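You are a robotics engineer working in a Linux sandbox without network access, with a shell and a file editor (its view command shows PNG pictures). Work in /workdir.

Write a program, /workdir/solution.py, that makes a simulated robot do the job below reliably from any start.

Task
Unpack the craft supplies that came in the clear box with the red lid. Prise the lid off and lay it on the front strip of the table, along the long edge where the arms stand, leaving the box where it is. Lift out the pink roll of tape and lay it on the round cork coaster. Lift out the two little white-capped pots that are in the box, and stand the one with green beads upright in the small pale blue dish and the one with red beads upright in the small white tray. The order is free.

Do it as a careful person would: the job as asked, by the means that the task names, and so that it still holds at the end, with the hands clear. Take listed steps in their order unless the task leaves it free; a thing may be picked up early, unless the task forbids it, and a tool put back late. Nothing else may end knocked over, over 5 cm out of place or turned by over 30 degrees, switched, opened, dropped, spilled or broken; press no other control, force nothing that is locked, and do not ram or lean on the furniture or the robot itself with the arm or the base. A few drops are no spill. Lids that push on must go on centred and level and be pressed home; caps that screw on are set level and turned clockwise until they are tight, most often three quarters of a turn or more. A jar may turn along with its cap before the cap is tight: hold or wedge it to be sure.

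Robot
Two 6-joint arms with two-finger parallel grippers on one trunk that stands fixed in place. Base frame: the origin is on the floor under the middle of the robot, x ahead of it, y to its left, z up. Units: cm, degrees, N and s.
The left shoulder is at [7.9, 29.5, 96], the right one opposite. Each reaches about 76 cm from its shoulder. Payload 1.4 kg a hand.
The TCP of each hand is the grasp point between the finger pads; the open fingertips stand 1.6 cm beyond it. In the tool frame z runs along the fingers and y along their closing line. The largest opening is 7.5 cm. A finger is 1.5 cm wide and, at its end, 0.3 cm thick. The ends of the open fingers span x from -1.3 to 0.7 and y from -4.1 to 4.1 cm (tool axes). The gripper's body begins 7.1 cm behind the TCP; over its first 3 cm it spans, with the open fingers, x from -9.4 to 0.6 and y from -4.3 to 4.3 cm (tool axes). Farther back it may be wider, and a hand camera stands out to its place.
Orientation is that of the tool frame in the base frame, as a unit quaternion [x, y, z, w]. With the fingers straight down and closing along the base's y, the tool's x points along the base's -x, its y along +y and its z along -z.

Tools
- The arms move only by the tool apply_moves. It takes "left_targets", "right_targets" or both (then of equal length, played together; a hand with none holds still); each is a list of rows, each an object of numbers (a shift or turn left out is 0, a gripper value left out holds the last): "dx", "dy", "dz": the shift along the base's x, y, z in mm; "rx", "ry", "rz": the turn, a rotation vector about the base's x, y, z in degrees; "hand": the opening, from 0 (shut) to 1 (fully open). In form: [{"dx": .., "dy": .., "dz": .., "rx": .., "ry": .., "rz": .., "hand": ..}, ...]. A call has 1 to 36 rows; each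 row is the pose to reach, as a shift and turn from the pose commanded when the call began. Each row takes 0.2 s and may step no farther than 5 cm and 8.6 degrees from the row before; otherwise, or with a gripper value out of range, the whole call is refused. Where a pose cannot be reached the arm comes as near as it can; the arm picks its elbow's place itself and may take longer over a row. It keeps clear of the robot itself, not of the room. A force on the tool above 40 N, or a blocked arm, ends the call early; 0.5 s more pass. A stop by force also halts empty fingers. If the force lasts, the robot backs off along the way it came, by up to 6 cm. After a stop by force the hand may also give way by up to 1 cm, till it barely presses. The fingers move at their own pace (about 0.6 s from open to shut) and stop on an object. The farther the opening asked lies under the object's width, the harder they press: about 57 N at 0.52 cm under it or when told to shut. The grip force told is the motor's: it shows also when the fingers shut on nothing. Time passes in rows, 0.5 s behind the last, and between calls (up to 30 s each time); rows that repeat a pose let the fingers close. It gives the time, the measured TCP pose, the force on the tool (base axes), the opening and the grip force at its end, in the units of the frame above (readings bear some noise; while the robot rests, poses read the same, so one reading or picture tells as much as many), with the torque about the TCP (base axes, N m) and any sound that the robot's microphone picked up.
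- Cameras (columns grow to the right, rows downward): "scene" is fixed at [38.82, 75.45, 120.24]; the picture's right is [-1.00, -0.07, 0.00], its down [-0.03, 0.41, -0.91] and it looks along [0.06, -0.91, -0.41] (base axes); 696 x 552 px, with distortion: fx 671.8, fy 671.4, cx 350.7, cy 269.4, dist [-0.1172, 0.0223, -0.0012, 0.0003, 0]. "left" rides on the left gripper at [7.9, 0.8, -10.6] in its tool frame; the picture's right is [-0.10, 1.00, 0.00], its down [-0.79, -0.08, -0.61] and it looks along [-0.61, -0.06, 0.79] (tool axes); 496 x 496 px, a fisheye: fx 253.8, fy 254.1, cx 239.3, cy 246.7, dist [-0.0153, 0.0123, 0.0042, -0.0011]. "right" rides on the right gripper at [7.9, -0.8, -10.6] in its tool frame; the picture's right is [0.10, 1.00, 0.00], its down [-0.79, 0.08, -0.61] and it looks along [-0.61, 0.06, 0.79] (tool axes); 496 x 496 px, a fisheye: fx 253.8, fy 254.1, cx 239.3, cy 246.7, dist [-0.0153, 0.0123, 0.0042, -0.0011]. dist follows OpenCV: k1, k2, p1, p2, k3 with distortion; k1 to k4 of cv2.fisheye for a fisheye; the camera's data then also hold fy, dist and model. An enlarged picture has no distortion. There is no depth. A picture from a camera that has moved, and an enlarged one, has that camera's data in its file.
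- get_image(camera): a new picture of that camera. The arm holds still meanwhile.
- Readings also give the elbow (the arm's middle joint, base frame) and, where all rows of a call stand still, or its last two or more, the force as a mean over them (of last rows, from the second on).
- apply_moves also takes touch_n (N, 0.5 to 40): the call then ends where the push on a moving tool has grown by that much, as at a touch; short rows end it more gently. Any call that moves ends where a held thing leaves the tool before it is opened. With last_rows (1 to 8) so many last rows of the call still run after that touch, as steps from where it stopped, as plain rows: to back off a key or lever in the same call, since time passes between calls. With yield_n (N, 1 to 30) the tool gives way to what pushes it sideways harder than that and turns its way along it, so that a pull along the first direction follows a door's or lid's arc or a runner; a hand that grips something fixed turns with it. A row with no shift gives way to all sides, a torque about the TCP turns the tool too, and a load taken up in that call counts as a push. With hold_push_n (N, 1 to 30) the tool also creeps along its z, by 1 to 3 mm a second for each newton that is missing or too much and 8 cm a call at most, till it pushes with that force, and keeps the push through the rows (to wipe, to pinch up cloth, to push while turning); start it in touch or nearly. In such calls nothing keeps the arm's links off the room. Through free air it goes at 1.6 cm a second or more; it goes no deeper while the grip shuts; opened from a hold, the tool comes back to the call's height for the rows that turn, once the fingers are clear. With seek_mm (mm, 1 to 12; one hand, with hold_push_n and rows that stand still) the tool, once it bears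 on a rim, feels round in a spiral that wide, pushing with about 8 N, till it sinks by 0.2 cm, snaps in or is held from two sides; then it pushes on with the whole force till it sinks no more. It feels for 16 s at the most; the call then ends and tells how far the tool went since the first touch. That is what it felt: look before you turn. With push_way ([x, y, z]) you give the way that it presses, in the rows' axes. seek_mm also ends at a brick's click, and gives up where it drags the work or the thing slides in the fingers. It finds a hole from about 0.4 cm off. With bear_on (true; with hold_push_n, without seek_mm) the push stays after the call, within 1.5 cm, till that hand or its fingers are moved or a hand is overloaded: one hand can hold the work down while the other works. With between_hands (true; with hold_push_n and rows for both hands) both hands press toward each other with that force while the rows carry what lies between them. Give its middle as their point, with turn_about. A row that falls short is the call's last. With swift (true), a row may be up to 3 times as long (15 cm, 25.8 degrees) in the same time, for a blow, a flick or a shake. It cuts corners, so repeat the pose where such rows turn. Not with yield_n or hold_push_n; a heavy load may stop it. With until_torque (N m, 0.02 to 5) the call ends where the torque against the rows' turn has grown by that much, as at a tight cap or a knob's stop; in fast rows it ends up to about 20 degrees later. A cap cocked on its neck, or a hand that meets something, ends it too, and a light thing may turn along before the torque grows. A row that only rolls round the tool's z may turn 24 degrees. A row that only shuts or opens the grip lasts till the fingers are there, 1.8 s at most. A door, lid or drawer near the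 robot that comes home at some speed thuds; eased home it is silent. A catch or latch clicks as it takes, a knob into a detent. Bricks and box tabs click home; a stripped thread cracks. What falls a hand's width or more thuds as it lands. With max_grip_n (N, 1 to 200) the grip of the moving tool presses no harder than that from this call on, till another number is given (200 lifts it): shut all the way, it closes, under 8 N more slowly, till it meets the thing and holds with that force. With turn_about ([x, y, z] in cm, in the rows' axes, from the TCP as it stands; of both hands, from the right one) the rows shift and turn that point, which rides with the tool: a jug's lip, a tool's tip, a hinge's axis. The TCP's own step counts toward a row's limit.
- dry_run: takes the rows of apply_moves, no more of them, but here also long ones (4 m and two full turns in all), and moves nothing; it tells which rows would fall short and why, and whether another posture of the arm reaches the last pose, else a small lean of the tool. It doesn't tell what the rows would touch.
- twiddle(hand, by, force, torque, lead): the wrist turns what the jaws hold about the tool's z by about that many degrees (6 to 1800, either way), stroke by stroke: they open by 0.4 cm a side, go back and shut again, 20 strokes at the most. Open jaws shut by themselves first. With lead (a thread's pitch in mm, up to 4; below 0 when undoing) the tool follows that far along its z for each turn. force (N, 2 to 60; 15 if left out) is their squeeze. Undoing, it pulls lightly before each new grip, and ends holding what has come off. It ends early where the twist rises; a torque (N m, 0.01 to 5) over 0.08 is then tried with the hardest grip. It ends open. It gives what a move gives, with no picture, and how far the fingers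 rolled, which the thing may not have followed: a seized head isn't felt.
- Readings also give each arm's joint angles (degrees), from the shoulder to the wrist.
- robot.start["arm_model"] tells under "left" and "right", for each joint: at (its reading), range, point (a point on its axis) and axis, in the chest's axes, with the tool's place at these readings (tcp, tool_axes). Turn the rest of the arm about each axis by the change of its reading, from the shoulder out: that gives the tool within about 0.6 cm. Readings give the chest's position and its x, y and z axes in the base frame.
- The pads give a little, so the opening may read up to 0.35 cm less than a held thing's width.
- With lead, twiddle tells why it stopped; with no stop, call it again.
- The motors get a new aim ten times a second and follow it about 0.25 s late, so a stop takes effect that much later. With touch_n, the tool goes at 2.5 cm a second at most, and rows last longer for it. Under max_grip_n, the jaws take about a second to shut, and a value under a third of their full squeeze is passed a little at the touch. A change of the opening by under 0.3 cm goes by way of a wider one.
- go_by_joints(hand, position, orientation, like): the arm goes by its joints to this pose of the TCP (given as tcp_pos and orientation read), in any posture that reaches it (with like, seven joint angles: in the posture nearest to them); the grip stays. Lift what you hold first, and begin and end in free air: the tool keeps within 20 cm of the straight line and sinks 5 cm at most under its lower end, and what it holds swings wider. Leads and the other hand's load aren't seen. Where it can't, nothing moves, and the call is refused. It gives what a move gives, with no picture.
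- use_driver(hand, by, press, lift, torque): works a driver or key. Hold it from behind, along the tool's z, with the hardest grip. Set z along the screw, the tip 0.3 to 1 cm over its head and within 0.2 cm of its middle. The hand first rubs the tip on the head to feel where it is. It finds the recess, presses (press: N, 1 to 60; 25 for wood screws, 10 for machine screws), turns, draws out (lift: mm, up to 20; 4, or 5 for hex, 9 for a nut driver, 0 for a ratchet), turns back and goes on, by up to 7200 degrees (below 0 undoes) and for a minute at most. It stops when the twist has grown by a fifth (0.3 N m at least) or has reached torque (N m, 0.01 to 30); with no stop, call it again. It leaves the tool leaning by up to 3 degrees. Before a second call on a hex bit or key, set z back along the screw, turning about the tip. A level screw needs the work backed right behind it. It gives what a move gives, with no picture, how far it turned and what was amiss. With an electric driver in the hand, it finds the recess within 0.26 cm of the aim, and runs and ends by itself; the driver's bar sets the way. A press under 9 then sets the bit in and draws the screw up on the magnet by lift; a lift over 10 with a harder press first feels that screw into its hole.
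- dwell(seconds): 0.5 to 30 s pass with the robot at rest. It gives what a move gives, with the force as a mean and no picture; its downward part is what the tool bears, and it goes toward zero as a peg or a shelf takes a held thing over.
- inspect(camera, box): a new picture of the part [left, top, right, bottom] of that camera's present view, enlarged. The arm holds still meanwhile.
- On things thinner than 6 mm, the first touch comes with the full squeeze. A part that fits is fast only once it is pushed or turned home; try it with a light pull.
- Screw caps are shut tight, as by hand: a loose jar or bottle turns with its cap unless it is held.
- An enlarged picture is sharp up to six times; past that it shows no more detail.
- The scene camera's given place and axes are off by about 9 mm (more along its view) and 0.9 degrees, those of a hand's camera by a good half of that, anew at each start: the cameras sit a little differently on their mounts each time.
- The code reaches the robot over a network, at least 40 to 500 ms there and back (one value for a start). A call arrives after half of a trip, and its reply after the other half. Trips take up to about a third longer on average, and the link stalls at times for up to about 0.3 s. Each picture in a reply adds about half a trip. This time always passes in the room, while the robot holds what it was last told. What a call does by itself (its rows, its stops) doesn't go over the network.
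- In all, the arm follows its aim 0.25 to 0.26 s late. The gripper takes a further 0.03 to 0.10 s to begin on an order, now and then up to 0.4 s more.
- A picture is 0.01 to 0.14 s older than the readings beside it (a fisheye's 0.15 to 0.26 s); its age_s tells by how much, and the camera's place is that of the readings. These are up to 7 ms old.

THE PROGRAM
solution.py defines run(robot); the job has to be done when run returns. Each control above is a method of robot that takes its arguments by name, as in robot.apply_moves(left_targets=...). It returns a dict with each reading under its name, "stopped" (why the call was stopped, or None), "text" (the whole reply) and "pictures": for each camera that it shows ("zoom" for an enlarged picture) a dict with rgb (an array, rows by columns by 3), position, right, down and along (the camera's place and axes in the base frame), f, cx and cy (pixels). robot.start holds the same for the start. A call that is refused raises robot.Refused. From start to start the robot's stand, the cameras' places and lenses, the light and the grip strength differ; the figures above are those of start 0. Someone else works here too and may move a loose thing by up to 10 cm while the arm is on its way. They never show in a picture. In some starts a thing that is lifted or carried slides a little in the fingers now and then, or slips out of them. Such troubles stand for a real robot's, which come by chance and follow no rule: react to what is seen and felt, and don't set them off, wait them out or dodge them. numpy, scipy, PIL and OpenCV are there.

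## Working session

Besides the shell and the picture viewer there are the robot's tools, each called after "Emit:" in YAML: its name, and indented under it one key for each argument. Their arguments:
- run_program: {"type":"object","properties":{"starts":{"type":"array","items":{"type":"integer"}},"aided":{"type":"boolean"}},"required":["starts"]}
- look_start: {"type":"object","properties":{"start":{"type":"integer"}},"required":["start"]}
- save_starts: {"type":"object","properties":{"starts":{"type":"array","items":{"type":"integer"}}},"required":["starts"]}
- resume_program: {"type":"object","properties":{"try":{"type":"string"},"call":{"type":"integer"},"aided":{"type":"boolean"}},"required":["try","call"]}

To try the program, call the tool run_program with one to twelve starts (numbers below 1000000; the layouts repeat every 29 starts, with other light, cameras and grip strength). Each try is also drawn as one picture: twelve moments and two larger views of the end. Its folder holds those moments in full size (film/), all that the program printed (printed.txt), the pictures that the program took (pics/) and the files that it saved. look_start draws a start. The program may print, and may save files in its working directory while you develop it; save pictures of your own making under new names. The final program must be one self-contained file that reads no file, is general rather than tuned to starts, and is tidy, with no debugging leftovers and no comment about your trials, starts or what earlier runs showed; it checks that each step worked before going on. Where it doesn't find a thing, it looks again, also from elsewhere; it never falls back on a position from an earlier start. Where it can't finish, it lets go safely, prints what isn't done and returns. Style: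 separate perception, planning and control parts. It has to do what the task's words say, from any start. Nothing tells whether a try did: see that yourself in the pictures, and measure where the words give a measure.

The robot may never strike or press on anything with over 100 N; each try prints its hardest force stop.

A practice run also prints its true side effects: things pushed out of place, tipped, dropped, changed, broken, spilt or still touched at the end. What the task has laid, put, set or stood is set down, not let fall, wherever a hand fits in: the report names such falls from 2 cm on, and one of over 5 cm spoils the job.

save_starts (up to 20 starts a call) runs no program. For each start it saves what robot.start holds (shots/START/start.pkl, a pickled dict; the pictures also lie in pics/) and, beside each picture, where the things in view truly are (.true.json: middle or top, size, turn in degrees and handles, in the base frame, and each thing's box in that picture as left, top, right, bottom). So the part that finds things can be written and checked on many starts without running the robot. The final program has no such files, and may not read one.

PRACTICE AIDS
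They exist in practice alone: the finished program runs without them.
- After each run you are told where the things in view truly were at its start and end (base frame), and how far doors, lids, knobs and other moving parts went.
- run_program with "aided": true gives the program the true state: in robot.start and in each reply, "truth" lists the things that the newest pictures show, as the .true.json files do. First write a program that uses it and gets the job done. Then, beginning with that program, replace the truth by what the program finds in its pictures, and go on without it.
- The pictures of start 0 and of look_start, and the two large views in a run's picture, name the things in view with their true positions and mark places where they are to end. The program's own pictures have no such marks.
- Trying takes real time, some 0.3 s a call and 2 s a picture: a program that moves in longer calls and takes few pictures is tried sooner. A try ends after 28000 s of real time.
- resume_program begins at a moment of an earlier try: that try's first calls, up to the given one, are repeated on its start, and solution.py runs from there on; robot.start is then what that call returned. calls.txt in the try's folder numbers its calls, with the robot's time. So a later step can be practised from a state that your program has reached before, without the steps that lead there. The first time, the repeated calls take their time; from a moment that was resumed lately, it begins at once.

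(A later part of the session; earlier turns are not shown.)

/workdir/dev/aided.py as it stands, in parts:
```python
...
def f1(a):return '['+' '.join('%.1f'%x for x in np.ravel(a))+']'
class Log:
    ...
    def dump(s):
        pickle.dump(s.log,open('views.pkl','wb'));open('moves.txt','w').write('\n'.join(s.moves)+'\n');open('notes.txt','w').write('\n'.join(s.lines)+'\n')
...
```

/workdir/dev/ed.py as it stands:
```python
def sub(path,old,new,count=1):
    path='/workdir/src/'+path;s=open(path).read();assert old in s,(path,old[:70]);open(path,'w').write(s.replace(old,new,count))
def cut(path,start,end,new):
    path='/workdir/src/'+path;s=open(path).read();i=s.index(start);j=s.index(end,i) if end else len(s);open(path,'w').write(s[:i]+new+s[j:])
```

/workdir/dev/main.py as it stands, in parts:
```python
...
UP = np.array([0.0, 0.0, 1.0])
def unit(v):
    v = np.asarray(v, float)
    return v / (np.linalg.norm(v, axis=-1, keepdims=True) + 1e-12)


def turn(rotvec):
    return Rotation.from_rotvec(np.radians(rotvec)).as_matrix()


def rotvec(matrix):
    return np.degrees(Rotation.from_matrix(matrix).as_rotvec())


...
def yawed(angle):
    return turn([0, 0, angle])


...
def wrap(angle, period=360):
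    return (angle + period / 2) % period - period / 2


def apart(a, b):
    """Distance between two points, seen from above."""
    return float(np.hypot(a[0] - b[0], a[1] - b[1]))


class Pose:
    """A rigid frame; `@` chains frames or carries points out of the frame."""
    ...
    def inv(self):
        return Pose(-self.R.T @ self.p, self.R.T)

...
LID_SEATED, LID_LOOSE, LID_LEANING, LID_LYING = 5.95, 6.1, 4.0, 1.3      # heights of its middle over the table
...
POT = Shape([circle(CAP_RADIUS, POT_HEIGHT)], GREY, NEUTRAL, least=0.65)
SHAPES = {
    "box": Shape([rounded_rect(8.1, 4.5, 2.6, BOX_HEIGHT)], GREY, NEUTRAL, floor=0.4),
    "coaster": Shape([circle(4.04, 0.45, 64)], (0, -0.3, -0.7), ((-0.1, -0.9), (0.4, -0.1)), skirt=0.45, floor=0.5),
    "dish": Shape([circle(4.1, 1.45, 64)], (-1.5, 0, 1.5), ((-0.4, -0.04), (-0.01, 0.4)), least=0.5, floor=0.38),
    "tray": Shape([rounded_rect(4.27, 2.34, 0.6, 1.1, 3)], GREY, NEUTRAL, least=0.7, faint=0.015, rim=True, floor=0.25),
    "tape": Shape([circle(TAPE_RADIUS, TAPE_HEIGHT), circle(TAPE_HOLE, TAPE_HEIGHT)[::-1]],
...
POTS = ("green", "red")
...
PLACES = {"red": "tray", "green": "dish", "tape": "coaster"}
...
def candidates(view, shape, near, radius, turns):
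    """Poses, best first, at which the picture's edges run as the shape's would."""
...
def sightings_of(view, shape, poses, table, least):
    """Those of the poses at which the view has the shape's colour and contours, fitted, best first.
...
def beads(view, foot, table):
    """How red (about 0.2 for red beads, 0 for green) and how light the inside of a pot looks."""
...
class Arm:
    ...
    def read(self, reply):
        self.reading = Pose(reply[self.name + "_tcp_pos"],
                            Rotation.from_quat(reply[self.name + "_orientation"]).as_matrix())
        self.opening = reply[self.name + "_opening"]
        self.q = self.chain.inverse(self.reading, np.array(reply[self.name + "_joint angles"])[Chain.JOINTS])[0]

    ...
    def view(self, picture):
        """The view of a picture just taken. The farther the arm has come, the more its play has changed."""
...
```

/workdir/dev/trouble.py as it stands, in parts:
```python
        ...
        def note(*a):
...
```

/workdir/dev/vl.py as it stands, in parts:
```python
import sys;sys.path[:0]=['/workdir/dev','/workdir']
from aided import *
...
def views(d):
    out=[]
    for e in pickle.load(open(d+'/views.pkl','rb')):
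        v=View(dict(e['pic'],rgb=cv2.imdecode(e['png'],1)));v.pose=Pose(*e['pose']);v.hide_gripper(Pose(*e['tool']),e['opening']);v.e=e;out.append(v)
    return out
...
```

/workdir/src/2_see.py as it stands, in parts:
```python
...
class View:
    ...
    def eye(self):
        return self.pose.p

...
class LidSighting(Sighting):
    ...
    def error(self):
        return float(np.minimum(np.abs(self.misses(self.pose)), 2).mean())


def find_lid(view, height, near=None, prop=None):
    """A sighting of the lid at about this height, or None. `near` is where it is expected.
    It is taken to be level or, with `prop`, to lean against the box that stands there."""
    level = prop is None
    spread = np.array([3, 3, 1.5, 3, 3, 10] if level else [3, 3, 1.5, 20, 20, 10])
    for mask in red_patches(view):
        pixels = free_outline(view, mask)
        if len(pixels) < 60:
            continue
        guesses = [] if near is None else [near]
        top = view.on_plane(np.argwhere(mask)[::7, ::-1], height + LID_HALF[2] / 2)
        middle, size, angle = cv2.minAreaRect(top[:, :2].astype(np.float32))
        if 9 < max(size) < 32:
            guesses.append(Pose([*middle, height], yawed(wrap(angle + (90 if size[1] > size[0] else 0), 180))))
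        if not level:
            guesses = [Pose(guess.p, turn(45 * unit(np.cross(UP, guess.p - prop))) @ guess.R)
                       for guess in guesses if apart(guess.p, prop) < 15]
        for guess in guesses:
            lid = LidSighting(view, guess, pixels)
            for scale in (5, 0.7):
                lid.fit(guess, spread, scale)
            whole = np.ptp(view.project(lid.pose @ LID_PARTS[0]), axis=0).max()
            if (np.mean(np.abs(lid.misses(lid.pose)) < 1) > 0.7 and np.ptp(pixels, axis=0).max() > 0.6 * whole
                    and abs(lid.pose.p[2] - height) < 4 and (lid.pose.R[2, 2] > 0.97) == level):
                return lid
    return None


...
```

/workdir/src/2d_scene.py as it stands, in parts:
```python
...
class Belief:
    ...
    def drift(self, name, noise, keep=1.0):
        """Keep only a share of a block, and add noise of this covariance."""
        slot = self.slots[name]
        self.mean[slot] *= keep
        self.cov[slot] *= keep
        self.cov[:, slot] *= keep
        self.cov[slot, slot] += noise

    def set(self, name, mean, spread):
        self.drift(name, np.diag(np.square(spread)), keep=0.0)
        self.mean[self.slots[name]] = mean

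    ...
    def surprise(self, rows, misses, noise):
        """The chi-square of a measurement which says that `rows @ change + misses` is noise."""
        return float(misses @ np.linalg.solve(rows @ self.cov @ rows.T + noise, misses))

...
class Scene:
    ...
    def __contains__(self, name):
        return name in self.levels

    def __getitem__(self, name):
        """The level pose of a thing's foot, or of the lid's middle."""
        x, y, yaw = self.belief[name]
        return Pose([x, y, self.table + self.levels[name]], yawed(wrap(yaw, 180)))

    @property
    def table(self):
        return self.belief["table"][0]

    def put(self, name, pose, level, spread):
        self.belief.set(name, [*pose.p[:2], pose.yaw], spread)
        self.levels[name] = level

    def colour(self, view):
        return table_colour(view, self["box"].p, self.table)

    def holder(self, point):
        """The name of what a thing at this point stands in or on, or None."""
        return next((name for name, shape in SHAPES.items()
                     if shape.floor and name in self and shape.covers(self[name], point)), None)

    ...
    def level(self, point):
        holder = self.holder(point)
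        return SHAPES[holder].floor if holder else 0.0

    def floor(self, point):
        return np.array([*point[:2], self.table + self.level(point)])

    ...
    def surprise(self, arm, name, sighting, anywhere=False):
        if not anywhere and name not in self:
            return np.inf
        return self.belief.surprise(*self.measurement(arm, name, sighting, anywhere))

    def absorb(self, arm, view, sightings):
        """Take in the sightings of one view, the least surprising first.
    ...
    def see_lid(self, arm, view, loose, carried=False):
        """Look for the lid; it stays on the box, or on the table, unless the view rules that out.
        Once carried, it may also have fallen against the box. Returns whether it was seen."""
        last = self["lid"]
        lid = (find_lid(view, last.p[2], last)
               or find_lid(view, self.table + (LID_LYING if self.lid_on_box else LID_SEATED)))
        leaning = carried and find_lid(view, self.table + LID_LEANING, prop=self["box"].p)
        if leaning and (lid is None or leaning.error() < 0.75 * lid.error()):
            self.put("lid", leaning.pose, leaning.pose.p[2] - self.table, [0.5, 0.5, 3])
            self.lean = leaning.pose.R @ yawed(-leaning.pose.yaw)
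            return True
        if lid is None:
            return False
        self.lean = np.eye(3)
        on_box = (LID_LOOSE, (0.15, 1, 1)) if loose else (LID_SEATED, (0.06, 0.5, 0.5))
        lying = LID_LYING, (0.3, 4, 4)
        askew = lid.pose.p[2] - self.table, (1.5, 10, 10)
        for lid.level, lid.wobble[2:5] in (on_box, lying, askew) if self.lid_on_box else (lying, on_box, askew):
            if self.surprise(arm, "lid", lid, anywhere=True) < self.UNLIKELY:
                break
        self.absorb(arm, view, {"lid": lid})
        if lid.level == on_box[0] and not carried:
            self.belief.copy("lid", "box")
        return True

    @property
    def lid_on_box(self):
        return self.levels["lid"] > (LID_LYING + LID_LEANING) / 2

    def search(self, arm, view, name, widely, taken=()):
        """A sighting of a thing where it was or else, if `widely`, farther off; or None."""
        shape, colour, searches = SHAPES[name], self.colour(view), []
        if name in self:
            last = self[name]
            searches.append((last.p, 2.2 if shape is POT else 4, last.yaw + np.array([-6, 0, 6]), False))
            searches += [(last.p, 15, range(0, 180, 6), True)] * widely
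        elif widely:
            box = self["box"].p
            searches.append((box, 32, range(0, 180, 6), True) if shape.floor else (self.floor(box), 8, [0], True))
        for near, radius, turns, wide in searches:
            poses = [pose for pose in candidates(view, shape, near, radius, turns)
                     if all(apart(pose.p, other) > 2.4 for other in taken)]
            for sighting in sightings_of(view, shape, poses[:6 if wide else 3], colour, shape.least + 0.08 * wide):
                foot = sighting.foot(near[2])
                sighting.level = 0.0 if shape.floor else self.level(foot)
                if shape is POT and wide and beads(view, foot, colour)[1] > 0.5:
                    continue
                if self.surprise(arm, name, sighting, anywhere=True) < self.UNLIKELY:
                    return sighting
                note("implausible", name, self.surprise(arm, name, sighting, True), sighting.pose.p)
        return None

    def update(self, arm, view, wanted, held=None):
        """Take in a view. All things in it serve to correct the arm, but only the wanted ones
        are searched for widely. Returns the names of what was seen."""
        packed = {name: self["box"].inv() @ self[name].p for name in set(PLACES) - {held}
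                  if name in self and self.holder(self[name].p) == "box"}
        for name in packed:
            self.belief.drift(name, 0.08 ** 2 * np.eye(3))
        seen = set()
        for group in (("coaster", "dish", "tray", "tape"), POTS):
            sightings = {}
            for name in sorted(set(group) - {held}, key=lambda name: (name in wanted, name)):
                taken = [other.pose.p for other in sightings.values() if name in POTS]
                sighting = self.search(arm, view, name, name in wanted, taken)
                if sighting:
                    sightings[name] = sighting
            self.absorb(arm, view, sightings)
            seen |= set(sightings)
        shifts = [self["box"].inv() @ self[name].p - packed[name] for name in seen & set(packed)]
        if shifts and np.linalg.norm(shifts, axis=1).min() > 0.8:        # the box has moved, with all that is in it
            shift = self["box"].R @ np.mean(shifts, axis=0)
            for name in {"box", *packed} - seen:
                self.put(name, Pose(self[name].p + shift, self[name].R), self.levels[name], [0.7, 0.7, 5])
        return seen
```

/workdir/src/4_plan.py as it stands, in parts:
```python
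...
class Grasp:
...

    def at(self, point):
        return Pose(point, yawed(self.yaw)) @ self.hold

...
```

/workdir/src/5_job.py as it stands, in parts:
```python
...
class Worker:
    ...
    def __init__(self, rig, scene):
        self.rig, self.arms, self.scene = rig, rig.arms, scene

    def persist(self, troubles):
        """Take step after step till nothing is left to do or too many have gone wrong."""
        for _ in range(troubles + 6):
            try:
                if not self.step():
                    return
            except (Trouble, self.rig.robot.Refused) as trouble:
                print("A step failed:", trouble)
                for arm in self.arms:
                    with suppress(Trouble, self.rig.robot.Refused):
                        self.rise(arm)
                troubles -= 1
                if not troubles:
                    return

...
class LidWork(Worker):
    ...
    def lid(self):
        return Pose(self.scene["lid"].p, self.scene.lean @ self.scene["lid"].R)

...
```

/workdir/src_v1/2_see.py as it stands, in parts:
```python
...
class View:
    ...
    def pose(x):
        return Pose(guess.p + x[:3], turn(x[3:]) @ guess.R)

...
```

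View /tmp/m.png

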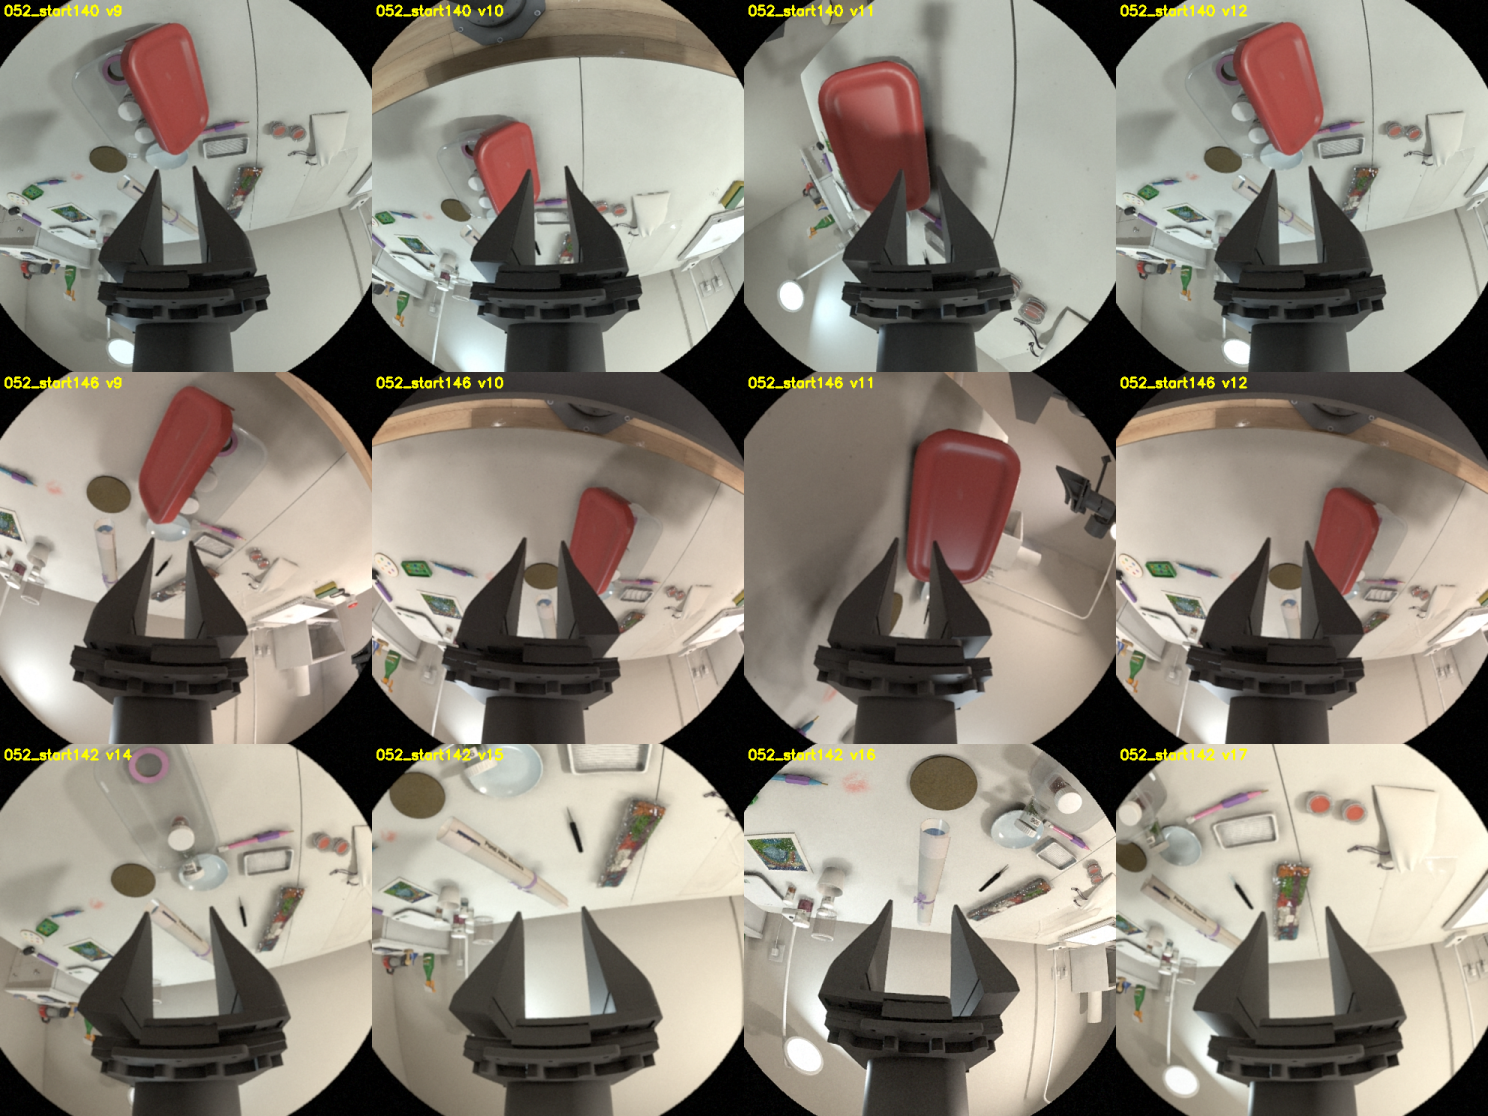

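```bash
cd /workdir; cat > /tmp/e.py <<'E'
import sys;sys.path.insert(0,'/workdir/dev')
from ed import *
cut('2_see.py','''        if 9 < max(size) < 32:''','''        for guess in guesses:
            lid = LidSighting''','''        flat = Pose([*middle, height], yawed(wrap(angle + (90 if size[1] > size[0] else 0), 180)))
        if 9 < max(size) < 32 and (level or apart(middle, prop) < 15):
            guesses.append(flat if level else Pose(flat.p, turn(45 * unit(np.cross(UP, flat.p - prop))) @ flat.R))
''')
sub('2d_scene.py','''        leaning = carried and find_lid(view, self.table + LID_LEANING, prop=self["box"].p)
''','''        leaning = carried and find_lid(view, self.table + LID_LEANING, self.lid, prop=self["box"].p)
''')
sub('2d_scene.py','''    def put(self, name''','''    @property
    def lid(self):
        return Pose(self["lid"].p, self.lean @ self["lid"].R)

    def put(self, name''')
sub('5_job.py','''        return Pose(self.scene["lid"].p, self.scene.lean @ self.scene["lid"].R)''','''        return self.scene.lid''')
cut('2d_scene.py','''    def search(self, arm''','''        shifts = [''','''    def search(self, arm, view, name, widely, taken=()):
        """A sighting of a thing where it was or, if `widely`, farther off; or None."""
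        shape, colour = SHAPES[name], self.colour(view)
        if name in self:
            near, radius = self[name].p, 15 if widely else 2.2 if shape is POT else 4
        else:
            near, radius = (self["box"].p, 32) if shape.floor else (self.floor(self["box"].p), 8)
        turns = range(0, 180, 6) if widely else self[name].yaw + np.array([-6, 0, 6])
        poses = [pose for pose in candidates(view, shape, near, radius, turns)
                 if all(apart(pose.p, other) > 2.4 for other in taken)]
        for sighting in sightings_of(view, shape, poses[:6 if widely else 3], colour, shape.least + 0.08 * widely):
            foot = sighting.foot(near[2])
            sighting.level = 0.0 if shape.floor else self.level(foot)
            if shape is POT and widely and beads(view, foot, colour)[1] > 0.5:
                continue
            if self.surprise(arm, name, sighting, anywhere=True) < self.UNLIKELY:
                return sighting
            note("implausible", name, self.surprise(arm, name, sighting, True), sighting.pose.p)
        return None

    def update(self, arm, view, wanted, held=None):
        """Take in a view. All things in it serve to correct the arm, but only the wanted ones
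        are searched for widely. Returns the names of what was seen."""
        packed = {name: self["box"].inv() @ self[name].p for name in set(PLACES) - {held}
                  if name in self and self.holder(self[name].p) == "box"}
        for name in packed:
            self.belief.drift(name, 0.08 ** 2 * np.eye(3))
        seen = set()
        for group in (("coaster", "dish", "tray", "tape"), POTS):
            sightings = {}
            for widely, name in product((False, True), group):
                if name != held and name not in sightings and name in (wanted if widely else self):
                    taken = [other.pose.p for other in sightings.values() if name in POTS]
                    sighting = self.search(arm, view, name, widely, taken)
                    if sighting:
                        sightings[name] = sighting
            self.absorb(arm, view, sightings)
            seen |= set(sightings)
''')
E
python /tmp/e.py; sh dev/build.sh; cat > dev/leantest.py <<'E'
from vl import *
import time
main.note=lambda *a:0
for d in sys.argv[1:]:
  vs=views('runs/'+d);last=None
  for k in range(9,min(14,len(vs))):
    v=vs[k];t=v.e['truth']['lid'];tab=v.e['table'];box=v.e['box'][0]
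    if last is None: last=Pose(*v.e['things']['lid'])
    l=find_lid(v,tab+4,last,prop=box);f=find_lid(v,last.p[2],Pose(last.p,yawed(last.yaw))) or find_lid(v,tab+1.3)
    print(d,k,t['tilt'],l and (f1(l.pose.p-t['centre']),rotvec(l.pose.R).round(0),round(l.error(),2)),'|',f and (f1(f.pose.p-t['centre']),rotvec(f.pose.R).round(0),round(f.error(),2)))
    if l:last=l.pose
E
python dev/leantest.py 052_start140 052_start141 052_start143 052_start144 052_start146 052_start149
```

```text
052_start140 9 48 ('[0.7 -0.3 -0.4]', array([-47.,   0.,  -2.]), 0.46) | None
052_start140 10 48 ('[0.4 -0.1 -0.1]', array([-49.,  -0.,  -2.]), 0.2) | ('[0.8 -1.1 -1.8]', array([-9., -4., -1.]), 0.66)
052_start140 11 48 ('[0.1 -0.2 -0.1]', array([-46.,   1.,  -2.]), 0.33) | None
052_start140 12 48 ('[0.7 -0.2 -0.4]', array([-47.,  -0.,  -2.]), 0.47) | None
052_start140 13 48 ('[0.4 0.0 -0.2]', array([-49.,  -0.,  -2.]), 0.19) | None
052_start141 9 47 ('[-0.2 -0.0 -0.6]', array([48., -1.,  1.]), 0.5) | None
052_start141 10 47 ('[0.2 -0.1 -0.9]', array([46.,  1., -0.]), 0.41) | None
052_start141 11 47 ('[0.2 -0.2 -0.6]', array([46., -0., -1.]), 0.28) | None
052_start143 9 48 ('[0.2 0.4 -0.6]', array([47., -1., -1.]), 0.49) | None
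052_start143 10 48 ('[0.0 -0.0 -0.4]', array([49., -0., -1.]), 0.22) | None
052_start143 11 48 ('[-0.0 0.0 -0.4]', array([47., -1., -1.]), 0.27) | None
052_start143 12 48 ('[-0.1 0.2 -0.5]', array([49., -2., -0.]), 0.45) | None
052_start143 13 48 ('[0.1 -0.1 -0.4]', array([49., -0., -2.]), 0.2) | ('[0.8 0.8 -1.9]', array([ 9., -2., -1.]), 0.76)
052_start144 9 46 ('[0.4 0.9 -0.4]', array([-46.,   1.,  -5.]), 0.55) | None
052_start144 10 46 ('[0.2 1.3 -0.0]', array([-48.,   0.,  -4.]), 0.27) | None
052_start144 11 46 ('[0.2 1.3 0.2]', array([-38.,   2.,  -5.]), 0.35) | None
052_start144 12 46 ('[0.3 0.9 -0.2]', array([-46.,   1.,  -4.]), 0.46) | None
052_start144 13 46 ('[0.1 1.3 -0.0]', array([-47.,   1.,  -4.]), 0.32) | None
052_start146 9 62 ('[0.6 0.5 -0.6]', array([63., -2.,  1.]), 0.34) | None
052_start146 10 62 ('[0.6 0.2 -0.5]', array([62., -1., -1.]), 0.25) | None
052_start146 11 62 ('[0.3 0.1 -0.5]', array([62., -1., -0.]), 0.3) | ('[0.7 -8.8 2.7]', array([ 5., -0., -1.]), 0.75)
052_start146 12 62 ('[0.5 0.3 -0.4]', array([63., -0., -0.]), 0.27) | None
052_start146 13 62 ('[0.3 0.1 -0.5]', array([62., -1., -1.]), 0.29) | None
052_start149 9 43 ('[0.3 -0.1 -0.4]', array([-43.,   1.,  -6.]), 0.49) | None
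052_start149 10 43 ('[0.2 0.2 -0.3]', array([-44.,   1.,  -5.]), 0.26) | ('[0.5 -0.7 -2.4]', array([-3., -1., -6.]), 0.54)
052_start149 11 43 ('[0.3 0.2 -0.2]', array([-41.,   2.,  -6.]), 0.28) | None
052_start149 12 43 ('[0.3 -0.2 -0.4]', array([-43.,   2.,  -6.]), 0.46) | None
052_start149 13 43 ('[0.2 0.2 -0.3]', array([-44.,   1.,  -6.]), 0.24) | ('[0.6 -0.8 -2.5]', array([-2., -1., -6.]), 0.54)
```

```bash
cd /workdir; cat > /tmp/e.py <<'E'
import sys;sys.path.insert(0,'/workdir/dev')
from ed import *
sub('2_see.py','''        if 9 < max(size) < 32 and (level or apart(middle, prop) < 15):''','''        if 9 < max(size) < 32:''')
sub('2d_scene.py','''        leaning = carried and find_lid(view, self.table + LID_LEANING, self.lid, prop=self["box"].p)
        if leaning and (lid is None or leaning.error() < 0.75 * lid.error()):
''','''        leaning = carried and find_lid(view, self.table + LID_LEANING, self.lid, prop=box)
        if leaning and apart(leaning.pose.p, box) < 15 and (lid is None or leaning.error() < 0.75 * lid.error()):
''')
sub('2d_scene.py','''        last = self["lid"]
        lid = (''','''        last, box = self["lid"], self["box"].p
        lid = (''')
E
python /tmp/e.py; python - <<'E'
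import json
c=[[{'on':'lid grip','after':1,'share':s}] for s in (0.4,0.3,0.5,0.35)]
json.dump(c,open('/workdir/dev/cases.json','w'))
E
sh dev/build.sh
```

```text
(no output)
```

Emit:
run_program:
  starts: [146,149,140,141]
  aided: true

```text
start 146: the program ran to its end; ended at 332 s after 192 calls; force stops 0; side effects: none; picture: runs/053_start146/film.png
truly, at the start (base frame, cm): food box middle [36.0, -3.0, 77.0], turned 0.0 degrees; roll of washi tape middle [31.5, -3.0, 75.1], turned -90.0 degrees; round cork coaster middle [48.0, -15.0, 74.2], turned -90.0 degrees; pot of green drills middle [36.2, -3.0, 76.6], turned -90.0 degrees; small glazed dish middle [50.2, -2.8, 74.8], turned -90.0 degrees; pot of red drills middle [40.8, -3.0, 76.6], turned -90.0 degrees; white drill tray middle [52.0, 8.5, 74.5], turned -96.0 degrees; lid middle [36.0, -3.0, 79.9], turned 0.0 degrees; pink drill pen middle [47.0, 7.5, 74.6], turned -87.0 degrees; multi-placer of the pink drill pen middle [47.3, 1.5, 74.4], turned -87.0 degrees; lid of the clear wax pot middle [49.8, 19.0, 75.4], turned -90.0 degrees; piece of pink wax middle [49.8, 19.0, 74.8], turned -40.0 degrees; clear wax pot middle [49.8, 19.0, 74.7], turned -90.0 degrees; lid of the clear wax pot middle [51.5, 23.5, 75.4], turned -90.0 degrees; piece of pink wax middle [51.5, 23.5, 74.8], turned -65.0 degrees; clear wax pot middle [51.5, 23.5, 74.7], turned -90.0 degrees
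truly, at the end (base frame, cm): food box middle [36.0, -3.1, 77.0], turned 0.0 degrees; roll of washi tape middle [48.3, -15.2, 75.2], turned -158.0 degrees; round cork coaster middle [48.1, -15.0, 74.2], turned -90.0 degrees; pot of green drills middle [50.1, -2.7, 76.6], turned -101.0 degrees; small glazed dish middle [50.2, -2.8, 74.8], turned -90.0 degrees; pot of red drills middle [52.0, 8.6, 76.5], turned -99.0 degrees; white drill tray middle [52.0, 8.5, 74.5], turned -96.0 degrees; lid middle [26.5, -22.2, 75.3], turned 90.0 degrees; blue drill pen middle [48.5, -35.0, 74.6], turned -102.0 degrees; lid of the clear wax pot middle [51.5, 23.5, 75.4], turned -90.0 degrees; lid of the clear wax pot middle [49.8, 19.0, 75.4], turned -90.0 degrees; piece of pink wax middle [51.5, 23.5, 74.8], turned -65.0 degrees; clear wax pot middle [51.5, 23.5, 74.7], turned -90.0 degrees; piece of pink wax middle [49.8, 19.0, 74.8], turned -40.0 degrees; clear wax pot middle [49.8, 19.0, 74.7], turned -90.0 degrees; cream drawstring pouch middle [54.8, 32.8, 75.3]
truly, parts that move: upper arm of the tweezers turns from 0 (shut) to 3 (open) degrees: -0 at the start, -0 to -0 on the way, -0 at the end
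CASE [{'on': 'lid grip', 'after': 1, 'share': 0.4}]
A step failed: the held thing left the tool
All is done.

start 149: the program ran to its end; ended at 305 s after 188 calls; force stops 0; side effects: none; picture: runs/053_start149/film.png
truly, at the start (base frame, cm): food box middle [36.0, 2.0, 77.0], turned 0.0 degrees; roll of washi tape middle [31.5, 2.0, 75.1], turned -90.0 degrees; round cork coaster middle [48.0, -10.0, 74.2], turned -90.0 degrees; pot of green drills middle [36.2, 2.0, 76.6], turned -90.0 degrees; small glazed dish middle [50.2, 2.2, 74.8], turned -90.0 degrees; pot of red drills middle [40.8, 2.0, 76.6], turned -90.0 degrees; white drill tray middle [52.0, 13.5, 74.5], turned -96.0 degrees; lid middle [36.0, 2.0, 79.9], turned 0.0 degrees; pink drill pen middle [47.0, 12.5, 74.6], turned -87.0 degrees; blue drill pen middle [48.5, -30.0, 74.6], turned -102.0 degrees; multi-placer of the pink drill pen middle [47.3, 6.5, 74.4], turned -87.0 degrees; lid of the clear wax pot middle [49.8, 24.0, 75.4], turned -90.0 degrees; piece of pink wax middle [49.8, 24.0, 74.8], turned -40.0 degrees; clear wax pot middle [49.8, 24.0, 74.7], turned -90.0 degrees; lid of the clear wax pot middle [51.5, 28.5, 75.4], turned -90.0 degrees; multi-placer of the blue drill pen middle [47.2, -35.9, 74.4], turned -102.0 degrees
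truly, at the end (base frame, cm): food box middle [36.1, 1.5, 77.0], turned 0.0 degrees; roll of washi tape middle [48.1, -9.9, 75.2], turned -162.0 degrees; round cork coaster middle [48.0, -9.9, 74.2], turned -90.0 degrees; pot of green drills middle [50.1, 2.2, 76.6], turned -80.0 degrees; small glazed dish middle [50.2, 2.2, 74.8], turned -90.0 degrees; pot of red drills middle [52.1, 13.6, 76.5], turned -106.0 degrees; white drill tray middle [52.0, 13.5, 74.5], turned -96.0 degrees; lid middle [26.3, 24.7, 75.3], turned -90.0 degrees; multi-placer of the blue drill pen middle [47.2, -35.9, 74.4], turned -102.0 degrees; blue drill pen middle [48.5, -30.0, 74.6], turned -102.0 degrees; lid of the clear wax pot middle [49.8, 24.0, 75.4], turned -90.0 degrees; lid of the clear wax pot middle [51.5, 28.5, 75.4], turned -90.0 degrees; piece of pink wax middle [49.8, 24.0, 74.8], turned -40.0 degrees; clear wax pot middle [49.8, 24.0, 74.7], turned -90.0 degrees; piece of pink wax middle [51.5, 28.5, 74.8], turned -65.0 degrees; clear wax pot middle [51.5, 28.5, 74.7], turned -90.0 degrees
truly, parts that move: upper arm of the tweezers turns from 0 (shut) to 3 (open) degrees: -0 at the start, -0 to -0 on the way, -0 at the end
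CASE [{'on': 'lid grip', 'after': 1, 'share': 0.5}]
A step failed: the held thing left the tool
All is done.

start 140: the program ran to its end; ended at 347 s after 200 calls; force stops 0; side effects: none; picture: runs/053_start140/film.png
truly, at the start (base frame, cm): food box middle [46.0, 7.0, 77.0], turned 0.0 degrees; roll of washi tape middle [41.5, 7.0, 75.1], turned -90.0 degrees; round cork coaster middle [58.0, -5.0, 74.2], turned -90.0 degrees; pot of green drills middle [46.2, 7.0, 76.6], turned -90.0 degrees; small glazed dish middle [60.2, 7.2, 74.8], turned -90.0 degrees; pot of red drills middle [50.8, 7.0, 76.6], turned -90.0 degrees; white drill tray middle [62.0, 18.5, 74.5], turned -96.0 degrees; lid middle [46.0, 7.0, 79.9], turned 0.0 degrees; pink drill pen middle [57.0, 17.5, 74.6], turned -87.0 degrees; lid of the clear wax pot middle [59.8, 29.0, 75.4], turned -90.0 degrees; piece of pink wax middle [59.8, 29.0, 74.8], turned -40.0 degrees; clear wax pot middle [59.8, 29.0, 74.7], turned -90.0 degrees; lid of the clear wax pot middle [61.5, 33.5, 75.4], turned -90.0 degrees; piece of pink wax middle [61.5, 33.5, 74.8], turned -65.0 degrees; blue drill pen middle [58.5, -25.0, 74.6], turned -102.0 degrees; clear wax pot middle [61.5, 33.5, 74.7], turned -90.0 degrees
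truly, at the end (base frame, cm): food box middle [46.0, 6.7, 77.0], turned 0.0 degrees; roll of washi tape middle [57.9, -4.8, 75.2], turned -159.0 degrees; round cork coaster middle [58.1, -4.8, 74.2], turned -90.0 degrees; pot of green drills middle [60.4, 7.3, 76.6], turned -112.0 degrees; small glazed dish middle [60.2, 7.2, 74.8], turned -90.0 degrees; pot of red drills middle [62.2, 18.6, 76.5], turned -101.0 degrees; white drill tray middle [62.0, 18.5, 74.5], turned -96.0 degrees; lid middle [36.6, 26.0, 75.3], turned -90.0 degrees; multi-placer of the blue drill pen middle [57.2, -30.9, 74.4], turned -102.0 degrees; lid of the clear wax pot middle [59.8, 29.0, 75.4], turned -90.0 degrees; blue flat-backed gem middle [59.1, -37.0, 74.4], turned -90.0 degrees; blue drill pen middle [58.5, -25.0, 74.6], turned -102.0 degrees; piece of pink wax middle [59.8, 29.0, 74.8], turned -40.0 degrees; clear wax pot middle [59.8, 29.0, 74.7], turned -90.0 degrees; yellow flat-backed gem middle [59.4, -39.7, 74.4], turned -90.0 degrees; green drill tray middle [60.0, -37.0, 74.5], turned -82.0 degrees
truly, parts that move: upper arm of the tweezers turns from 0 (shut) to 3 (open) degrees: -0 at the start, -0 to -0 on the way, -0 at the end
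CASE [{'on': 'lid grip', 'after': 1, 'share': 0.3}]
A step failed: the held thing left the tool
All is done.

start 141: the program ran to its end; ended at 335 s after 195 calls; force stops 0; side effects: none; picture: runs/053_start141/film.png
truly, at the start (base frame, cm): food box middle [36.0, -3.0, 77.0], turned 0.0 degrees; roll of washi tape middle [31.5, -3.0, 75.1], turned -90.0 degrees; round cork coaster middle [48.0, -15.0, 74.2], turned -90.0 degrees; pot of green drills middle [36.2, -3.0, 76.6], turned -90.0 degrees; small glazed dish middle [50.2, -2.8, 74.8], turned -90.0 degrees; pot of red drills middle [40.8, -3.0, 76.6], turned -90.0 degrees; white drill tray middle [52.0, 8.5, 74.5], turned -96.0 degrees; lid middle [36.0, -3.0, 79.9], turned 0.0 degrees; multi-placer of the pink drill pen middle [47.3, 1.5, 74.4], turned -87.0 degrees; pink drill pen middle [47.0, 7.5, 74.6], turned -87.0 degrees; blue drill pen middle [48.5, -35.0, 74.6], turned -102.0 degrees; lid of the clear wax pot middle [49.8, 19.0, 75.4], turned -90.0 degrees; piece of pink wax middle [49.8, 19.0, 74.8], turned -40.0 degrees; clear wax pot middle [49.8, 19.0, 74.7], turned -90.0 degrees; multi-placer of the blue drill pen middle [47.2, -40.9, 74.4], turned -102.0 degrees; lid of the clear wax pot middle [51.5, 23.5, 75.4], turned -90.0 degrees
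truly, at the end (base frame, cm): food box middle [36.4, -2.6, 77.0], turned 0.0 degrees; roll of washi tape middle [48.1, -14.9, 75.2], turned -161.0 degrees; round cork coaster middle [48.0, -14.9, 74.2], turned -90.0 degrees; pot of green drills middle [50.2, -2.5, 76.6], turned -116.0 degrees; small glazed dish middle [50.2, -2.8, 74.8], turned -90.0 degrees; pot of red drills middle [52.1, 8.3, 76.5], turned -120.0 degrees; white drill tray middle [52.0, 8.5, 74.5], turned -96.0 degrees; lid middle [26.3, -22.3, 75.3], turned 90.0 degrees; blue drill pen middle [48.5, -35.0, 74.6], turned -102.0 degrees; multi-placer of the blue drill pen middle [47.2, -40.9, 74.4], turned -102.0 degrees; lid of the clear wax pot middle [51.5, 23.5, 75.4], turned -90.0 degrees; lid of the clear wax pot middle [49.8, 19.0, 75.4], turned -90.0 degrees; piece of pink wax middle [51.5, 23.5, 74.8], turned -65.0 degrees; clear wax pot middle [51.5, 23.5, 74.7], turned -90.0 degrees; piece of pink wax middle [49.8, 19.0, 74.8], turned -40.0 degrees; clear wax pot middle [49.8, 19.0, 74.7], turned -90.0 degrees
truly, parts that move: upper arm of the tweezers turns from 0 (shut) to 3 (open) degrees: -0 at the start, -0 to -0 on the way, -0 at the end
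CASE [{'on': 'lid grip', 'after': 1, 'share': 0.35}]
A step failed: the held thing left the tool
All is done.
```

```bash
cd /workdir; grep -h CASE runs/051*/printed.txt; python - <<'E'
import json
c=[[{'on':'grip','nth':1,'after':1,'share':0.7}]]*3
json.dump(c,open('/workdir/dev/cases.json','w'))
E
```

```text
CASE [{'on': 'hook', 'what': ['lid', 'box'], 'shift': [-3, 8, 10]}, {'on': 'plan', 'name': 'tape', 'what': ['box', 'tape'], 'shift': [0, -7, 0]}]
CASE [{'on': 'plan', 'name': 'dish', 'what': ['dish'], 'shift': [-3, -8, 0]}, {'on': 'plan', 'name': 'tray', 'what': ['tray'], 'shift': [-6, 7, 20]}, {'on': 'plan', 'name': 'coaster', 'what': ['coaster'], 'shift': [-8, -5, 0]}]
CASE [{'on': 'lid grip', 'after': 1, 'share': 0.9}]
CASE [{'on': 'lid grip', 'after': 0, 'share': 0.8}]
CASE [{'on': 'grip', 'nth': 3, 'after': 1, 'share': 0.6}]
CASE [{'on': 'grip', 'nth': 1, 'after': 1, 'share': 0.7}]
CASE [{'on': 'grip', 'nth': 1, 'after': 0, 'share': 0.4}]
CASE [{'on': 'lid grip', 'after': 1, 'share': 0.4}]
```

Emit:
run_program:
  starts: [146,142,145]
  aided: true

```text
start 146: the program ran to its end; ended at 319 s after 185 calls; force stops 0; side effects: none; picture: runs/054_start146/film.png
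truly, at the start (base frame, cm): food box middle [36.0, -3.0, 77.0], turned 0.0 degrees; roll of washi tape middle [31.5, -3.0, 75.1], turned -90.0 degrees; round cork coaster middle [48.0, -15.0, 74.2], turned -90.0 degrees; pot of green drills middle [36.2, -3.0, 76.6], turned -90.0 degrees; small glazed dish middle [50.2, -2.8, 74.8], turned -90.0 degrees; pot of red drills middle [40.8, -3.0, 76.6], turned -90.0 degrees; white drill tray middle [52.0, 8.5, 74.5], turned -96.0 degrees; lid middle [36.0, -3.0, 79.9], turned 0.0 degrees; pink drill pen middle [47.0, 7.5, 74.6], turned -87.0 degrees; multi-placer of the pink drill pen middle [47.3, 1.5, 74.4], turned -87.0 degrees; lid of the clear wax pot middle [49.8, 19.0, 75.4], turned -90.0 degrees; piece of pink wax middle [49.8, 19.0, 74.8], turned -40.0 degrees; clear wax pot middle [49.8, 19.0, 74.7], turned -90.0 degrees; lid of the clear wax pot middle [51.5, 23.5, 75.4], turned -90.0 degrees; piece of pink wax middle [51.5, 23.5, 74.8], turned -65.0 degrees; clear wax pot middle [51.5, 23.5, 74.7], turned -90.0 degrees
truly, at the end (base frame, cm): food box middle [35.8, -3.4, 77.0], turned 0.0 degrees; roll of washi tape middle [48.2, -15.0, 75.2], turned -159.0 degrees; round cork coaster middle [48.1, -14.9, 74.2], turned -90.0 degrees; pot of green drills middle [49.5, -3.4, 76.6], turned -82.0 degrees; small glazed dish middle [50.2, -2.8, 74.8], turned -90.0 degrees; pot of red drills middle [52.2, 8.7, 76.5], turned -100.0 degrees; white drill tray middle [52.0, 8.5, 74.5], turned -96.0 degrees; lid middle [26.6, -22.5, 75.3], turned 90.0 degrees; blue drill pen middle [48.5, -35.0, 74.6], turned -102.0 degrees; multi-placer of the blue drill pen middle [47.2, -40.9, 74.4], turned -102.0 degrees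; lid of the clear wax pot middle [51.5, 23.5, 75.4], turned -90.0 degrees; lid of the clear wax pot middle [49.8, 19.0, 75.4], turned -90.0 degrees; piece of pink wax middle [51.5, 23.5, 74.8], turned -65.0 degrees; clear wax pot middle [51.5, 23.5, 74.7], turned -90.0 degrees; piece of pink wax middle [49.8, 19.0, 74.8], turned -40.0 degrees; clear wax pot middle [49.8, 19.0, 74.7], turned -90.0 degrees
truly, parts that move: upper arm of the tweezers turns from 0 (shut) to 3 (open) degrees: -0 at the start, -0 to -0 on the way, -0 at the end
CASE [{'on': 'grip', 'nth': 1, 'after': 1, 'share': 0.7}]
A step failed: the held thing left the tool
All is done.

start 142: the program ran to its end; ended at 378 s after 204 calls; force stops 0; side effects: none; picture: runs/054_start142/film.png
truly, at the start (base frame, cm): food box middle [46.0, 2.0, 77.0], turned 0.0 degrees; roll of washi tape middle [41.5, 2.0, 75.1], turned -90.0 degrees; round cork coaster middle [58.0, -10.0, 74.2], turned -90.0 degrees; pot of green drills middle [46.2, 2.0, 76.6], turned -90.0 degrees; small glazed dish middle [60.2, 2.2, 74.8], turned -90.0 degrees; pot of red drills middle [50.8, 2.0, 76.6], turned -90.0 degrees; white drill tray middle [62.0, 13.5, 74.5], turned -96.0 degrees; lid middle [46.0, 2.0, 79.9], turned 0.0 degrees; pink drill pen middle [57.0, 12.5, 74.6], turned -87.0 degrees; lid of the clear wax pot middle [59.8, 24.0, 75.4], turned -90.0 degrees; piece of pink wax middle [59.8, 24.0, 74.8], turned -40.0 degrees; clear wax pot middle [59.8, 24.0, 74.7], turned -90.0 degrees; lid of the clear wax pot middle [61.5, 28.5, 75.4], turned -90.0 degrees; piece of pink wax middle [61.5, 28.5, 74.8], turned -65.0 degrees; clear wax pot middle [61.5, 28.5, 74.7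], turned -90.0 degrees; cream drawstring pouch middle [64.8, 37.8, 75.3]
truly, at the end (base frame, cm): food box middle [46.3, 2.0, 77.0], turned 0.0 degrees; roll of washi tape middle [58.2, -10.0, 75.2], turned -158.0 degrees; round cork coaster middle [58.2, -9.9, 74.2], turned -90.0 degrees; pot of green drills middle [58.7, 2.8, 76.6], turned -120.0 degrees; small glazed dish middle [60.2, 2.2, 74.8], turned -90.0 degrees; pot of red drills middle [62.3, 13.6, 76.5], turned -121.0 degrees; white drill tray middle [62.1, 13.5, 74.5], turned -96.0 degrees; lid middle [36.7, 20.8, 75.3], turned -90.0 degrees; multi-placer of the blue drill pen middle [57.2, -35.9, 74.4], turned -102.0 degrees; blue drill pen middle [58.5, -30.0, 74.6], turned -102.0 degrees; lid of the clear wax pot middle [59.8, 24.0, 75.4], turned -90.0 degrees; piece of pink wax middle [59.8, 24.0, 74.8], turned -40.0 degrees; clear wax pot middle [59.8, 24.0, 74.7], turned -90.0 degrees; lid of the clear wax pot middle [61.5, 28.5, 75.4], turned -90.0 degrees; piece of pink wax middle [61.5, 28.5, 74.8], turned -65.0 degrees; clear wax pot middle [61.5, 28.5, 74.7], turned -90.0 degrees
truly, parts that move: upper arm of the tweezers turns from 0 (shut) to 3 (open) degrees: -0 at the start, -0 to -0 on the way, -0 at the end
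CASE [{'on': 'grip', 'nth': 1, 'after': 1, 'share': 0.7}]
A step failed: the held thing left the tool
All is done.

start 145: the program ran to its end; ended at 452 s after 233 calls; force stops 0; side effects: none; picture: runs/054_start145/film.png
truly, at the start (base frame, cm): food box middle [46.0, 7.0, 77.0], turned 0.0 degrees; roll of washi tape middle [41.5, 7.0, 75.1], turned -90.0 degrees; round cork coaster middle [58.0, -5.0, 74.2], turned -90.0 degrees; pot of green drills middle [46.2, 7.0, 76.6], turned -90.0 degrees; small glazed dish middle [60.2, 7.2, 74.8], turned -90.0 degrees; pot of red drills middle [50.8, 7.0, 76.6], turned -90.0 degrees; white drill tray middle [62.0, 18.5, 74.5], turned -96.0 degrees; lid middle [46.0, 7.0, 79.9], turned 0.0 degrees; pink drill pen middle [57.0, 17.5, 74.6], turned -87.0 degrees; lid of the clear wax pot middle [59.8, 29.0, 75.4], turned -90.0 degrees; multi-placer of the pink drill pen middle [57.3, 11.5, 74.4], turned -87.0 degrees; piece of pink wax middle [59.8, 29.0, 74.8], turned -40.0 degrees; clear wax pot middle [59.8, 29.0, 74.7], turned -90.0 degrees; lid of the clear wax pot middle [61.5, 33.5, 75.4], turned -90.0 degrees; piece of pink wax middle [61.5, 33.5, 74.8], turned -65.0 degrees; clear wax pot middle [61.5, 33.5, 74.7], turned -90.0 degrees
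truly, at the end (base frame, cm): food box middle [44.5, 5.9, 77.0], turned 4.0 degrees; roll of washi tape middle [57.9, -5.0, 75.2], turned -166.0 degrees; round cork coaster middle [58.1, -5.0, 74.2], turned -90.0 degrees; pot of green drills middle [59.7, 7.3, 76.6], turned -129.0 degrees; small glazed dish middle [60.2, 7.2, 74.8], turned -90.0 degrees; pot of red drills middle [62.0, 18.6, 76.5], turned -115.0 degrees; white drill tray middle [62.0, 18.5, 74.5], turned -96.0 degrees; lid middle [36.7, 26.0, 75.3], turned -90.0 degrees; multi-placer of the blue drill pen middle [57.2, -30.9, 74.4], turned -102.0 degrees; blue flat-backed gem middle [59.1, -37.0, 74.4], turned -90.0 degrees; lid of the clear wax pot middle [59.8, 29.0, 75.4], turned -90.0 degrees; blue drill pen middle [58.5, -25.0, 74.6], turned -102.0 degrees; piece of pink wax middle [59.8, 29.0, 74.8], turned -40.0 degrees; clear wax pot middle [59.8, 29.0, 74.7], turned -90.0 degrees; yellow flat-backed gem middle [59.4, -39.7, 74.4], turned -90.0 degrees; green drill tray middle [60.0, -37.0, 74.5], turned -82.0 degrees
truly, parts that move: upper arm of the tweezers turns from 0 (shut) to 3 (open) degrees: -0 at the start, -0 to -0 on the way, -0 at the end
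CASE [{'on': 'grip', 'nth': 1, 'after': 1, 'share': 0.7}]
A step failed: the held thing left the tool
A step failed: the fingers met something on their way down to the pot of green beads
A step failed: the fingers missed the pot of green beads
All is done.
```

```bash
cd /workdir; cat > /tmp/e.py <<'E'
import sys;sys.path.insert(0,'/workdir/dev')
from ed import *
sub('5_job.py','''        self.rig, self.arms, self.scene = rig, rig.arms, scene
''','''        self.rig, self.arms, self.scene = rig, rig.arms, scene
        self.mishaps = Trouble, rig.robot.Refused, ValueError        # the last comes of a fit that finds no solution
''')
sub('5_job.py','except (Trouble, self.rig.robot.Refused) as trouble','except self.mishaps as trouble')
sub('5_job.py','suppress(Trouble, self.rig.robot.Refused)','suppress(*self.mishaps)',9)
sub('2d_scene.py','''    def lid(self):
        return''','''    def lid(self):
        """The lid's pose with its lean."""
        return''')
sub('2d_scene.py','''    def lid_on_box(self):
        return''','''    def lid_on_box(self):
        """Whether the lid rests on the box or against it."""
        return''')
sub('4_plan.py','''    def at(self, point):''','''    def at(self, point):''')
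E
python /tmp/e.py; sh dev/final.sh; awk 'length>120{print FILENAME": "FNR}' solution.py; python -m pyflakes solution.py 2>&1 | head; python - <<'E'
import ast,re,collections
s=open('/workdir/solution.py').read();t=ast.parse(s)
names=collections.Counter(re.findall(r'[A-Za-z_]\w*',s))
d=set()
for n in ast.walk(t):
    if isinstance(n,(ast.FunctionDef,ast.ClassDef)):d.add(n.name)
    if isinstance(n,ast.Name) and isinstance(n.ctx,ast.Store):d.add(n.id)
    if isinstance(n,ast.Attribute) and isinstance(n.ctx,ast.Store):d.add(n.attr)
    if isinstance(n,ast.arg):d.add(n.arg)
    if isinstance(n,ast.alias):d.add(n.asname or n.name)
print([x for x in d if names[x]<2])
# locals that are stored but never read
for f in ast.walk(t):
    if isinstance(f,ast.FunctionDef):
        st={n.id for n in ast.walk(f) if isinstance(n,ast.Name) and isinstance(n.ctx,ast.Store)}|{a.arg for a in f.args.args}
        ld={n.id for n in ast.walk(f) if isinstance(n,ast.Name) and isinstance(n.ctx,ast.Load)}
        if st-ld-{'_','self'}:print(f.name,st-ld)
E
grep -n -i 'start\b\|trial\|debug\|open(' solution.py; cp solution.py dev/final_055.py
```

```text
1753 solution.py
python3.13: No module named pyflakes
['__contains__', '__matmul__']
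1025:        self.arms = [Arm(name, robot.start, self.belief) for name in SIDES]
1726:    pictures = rig.robot.start["pictures"]
```

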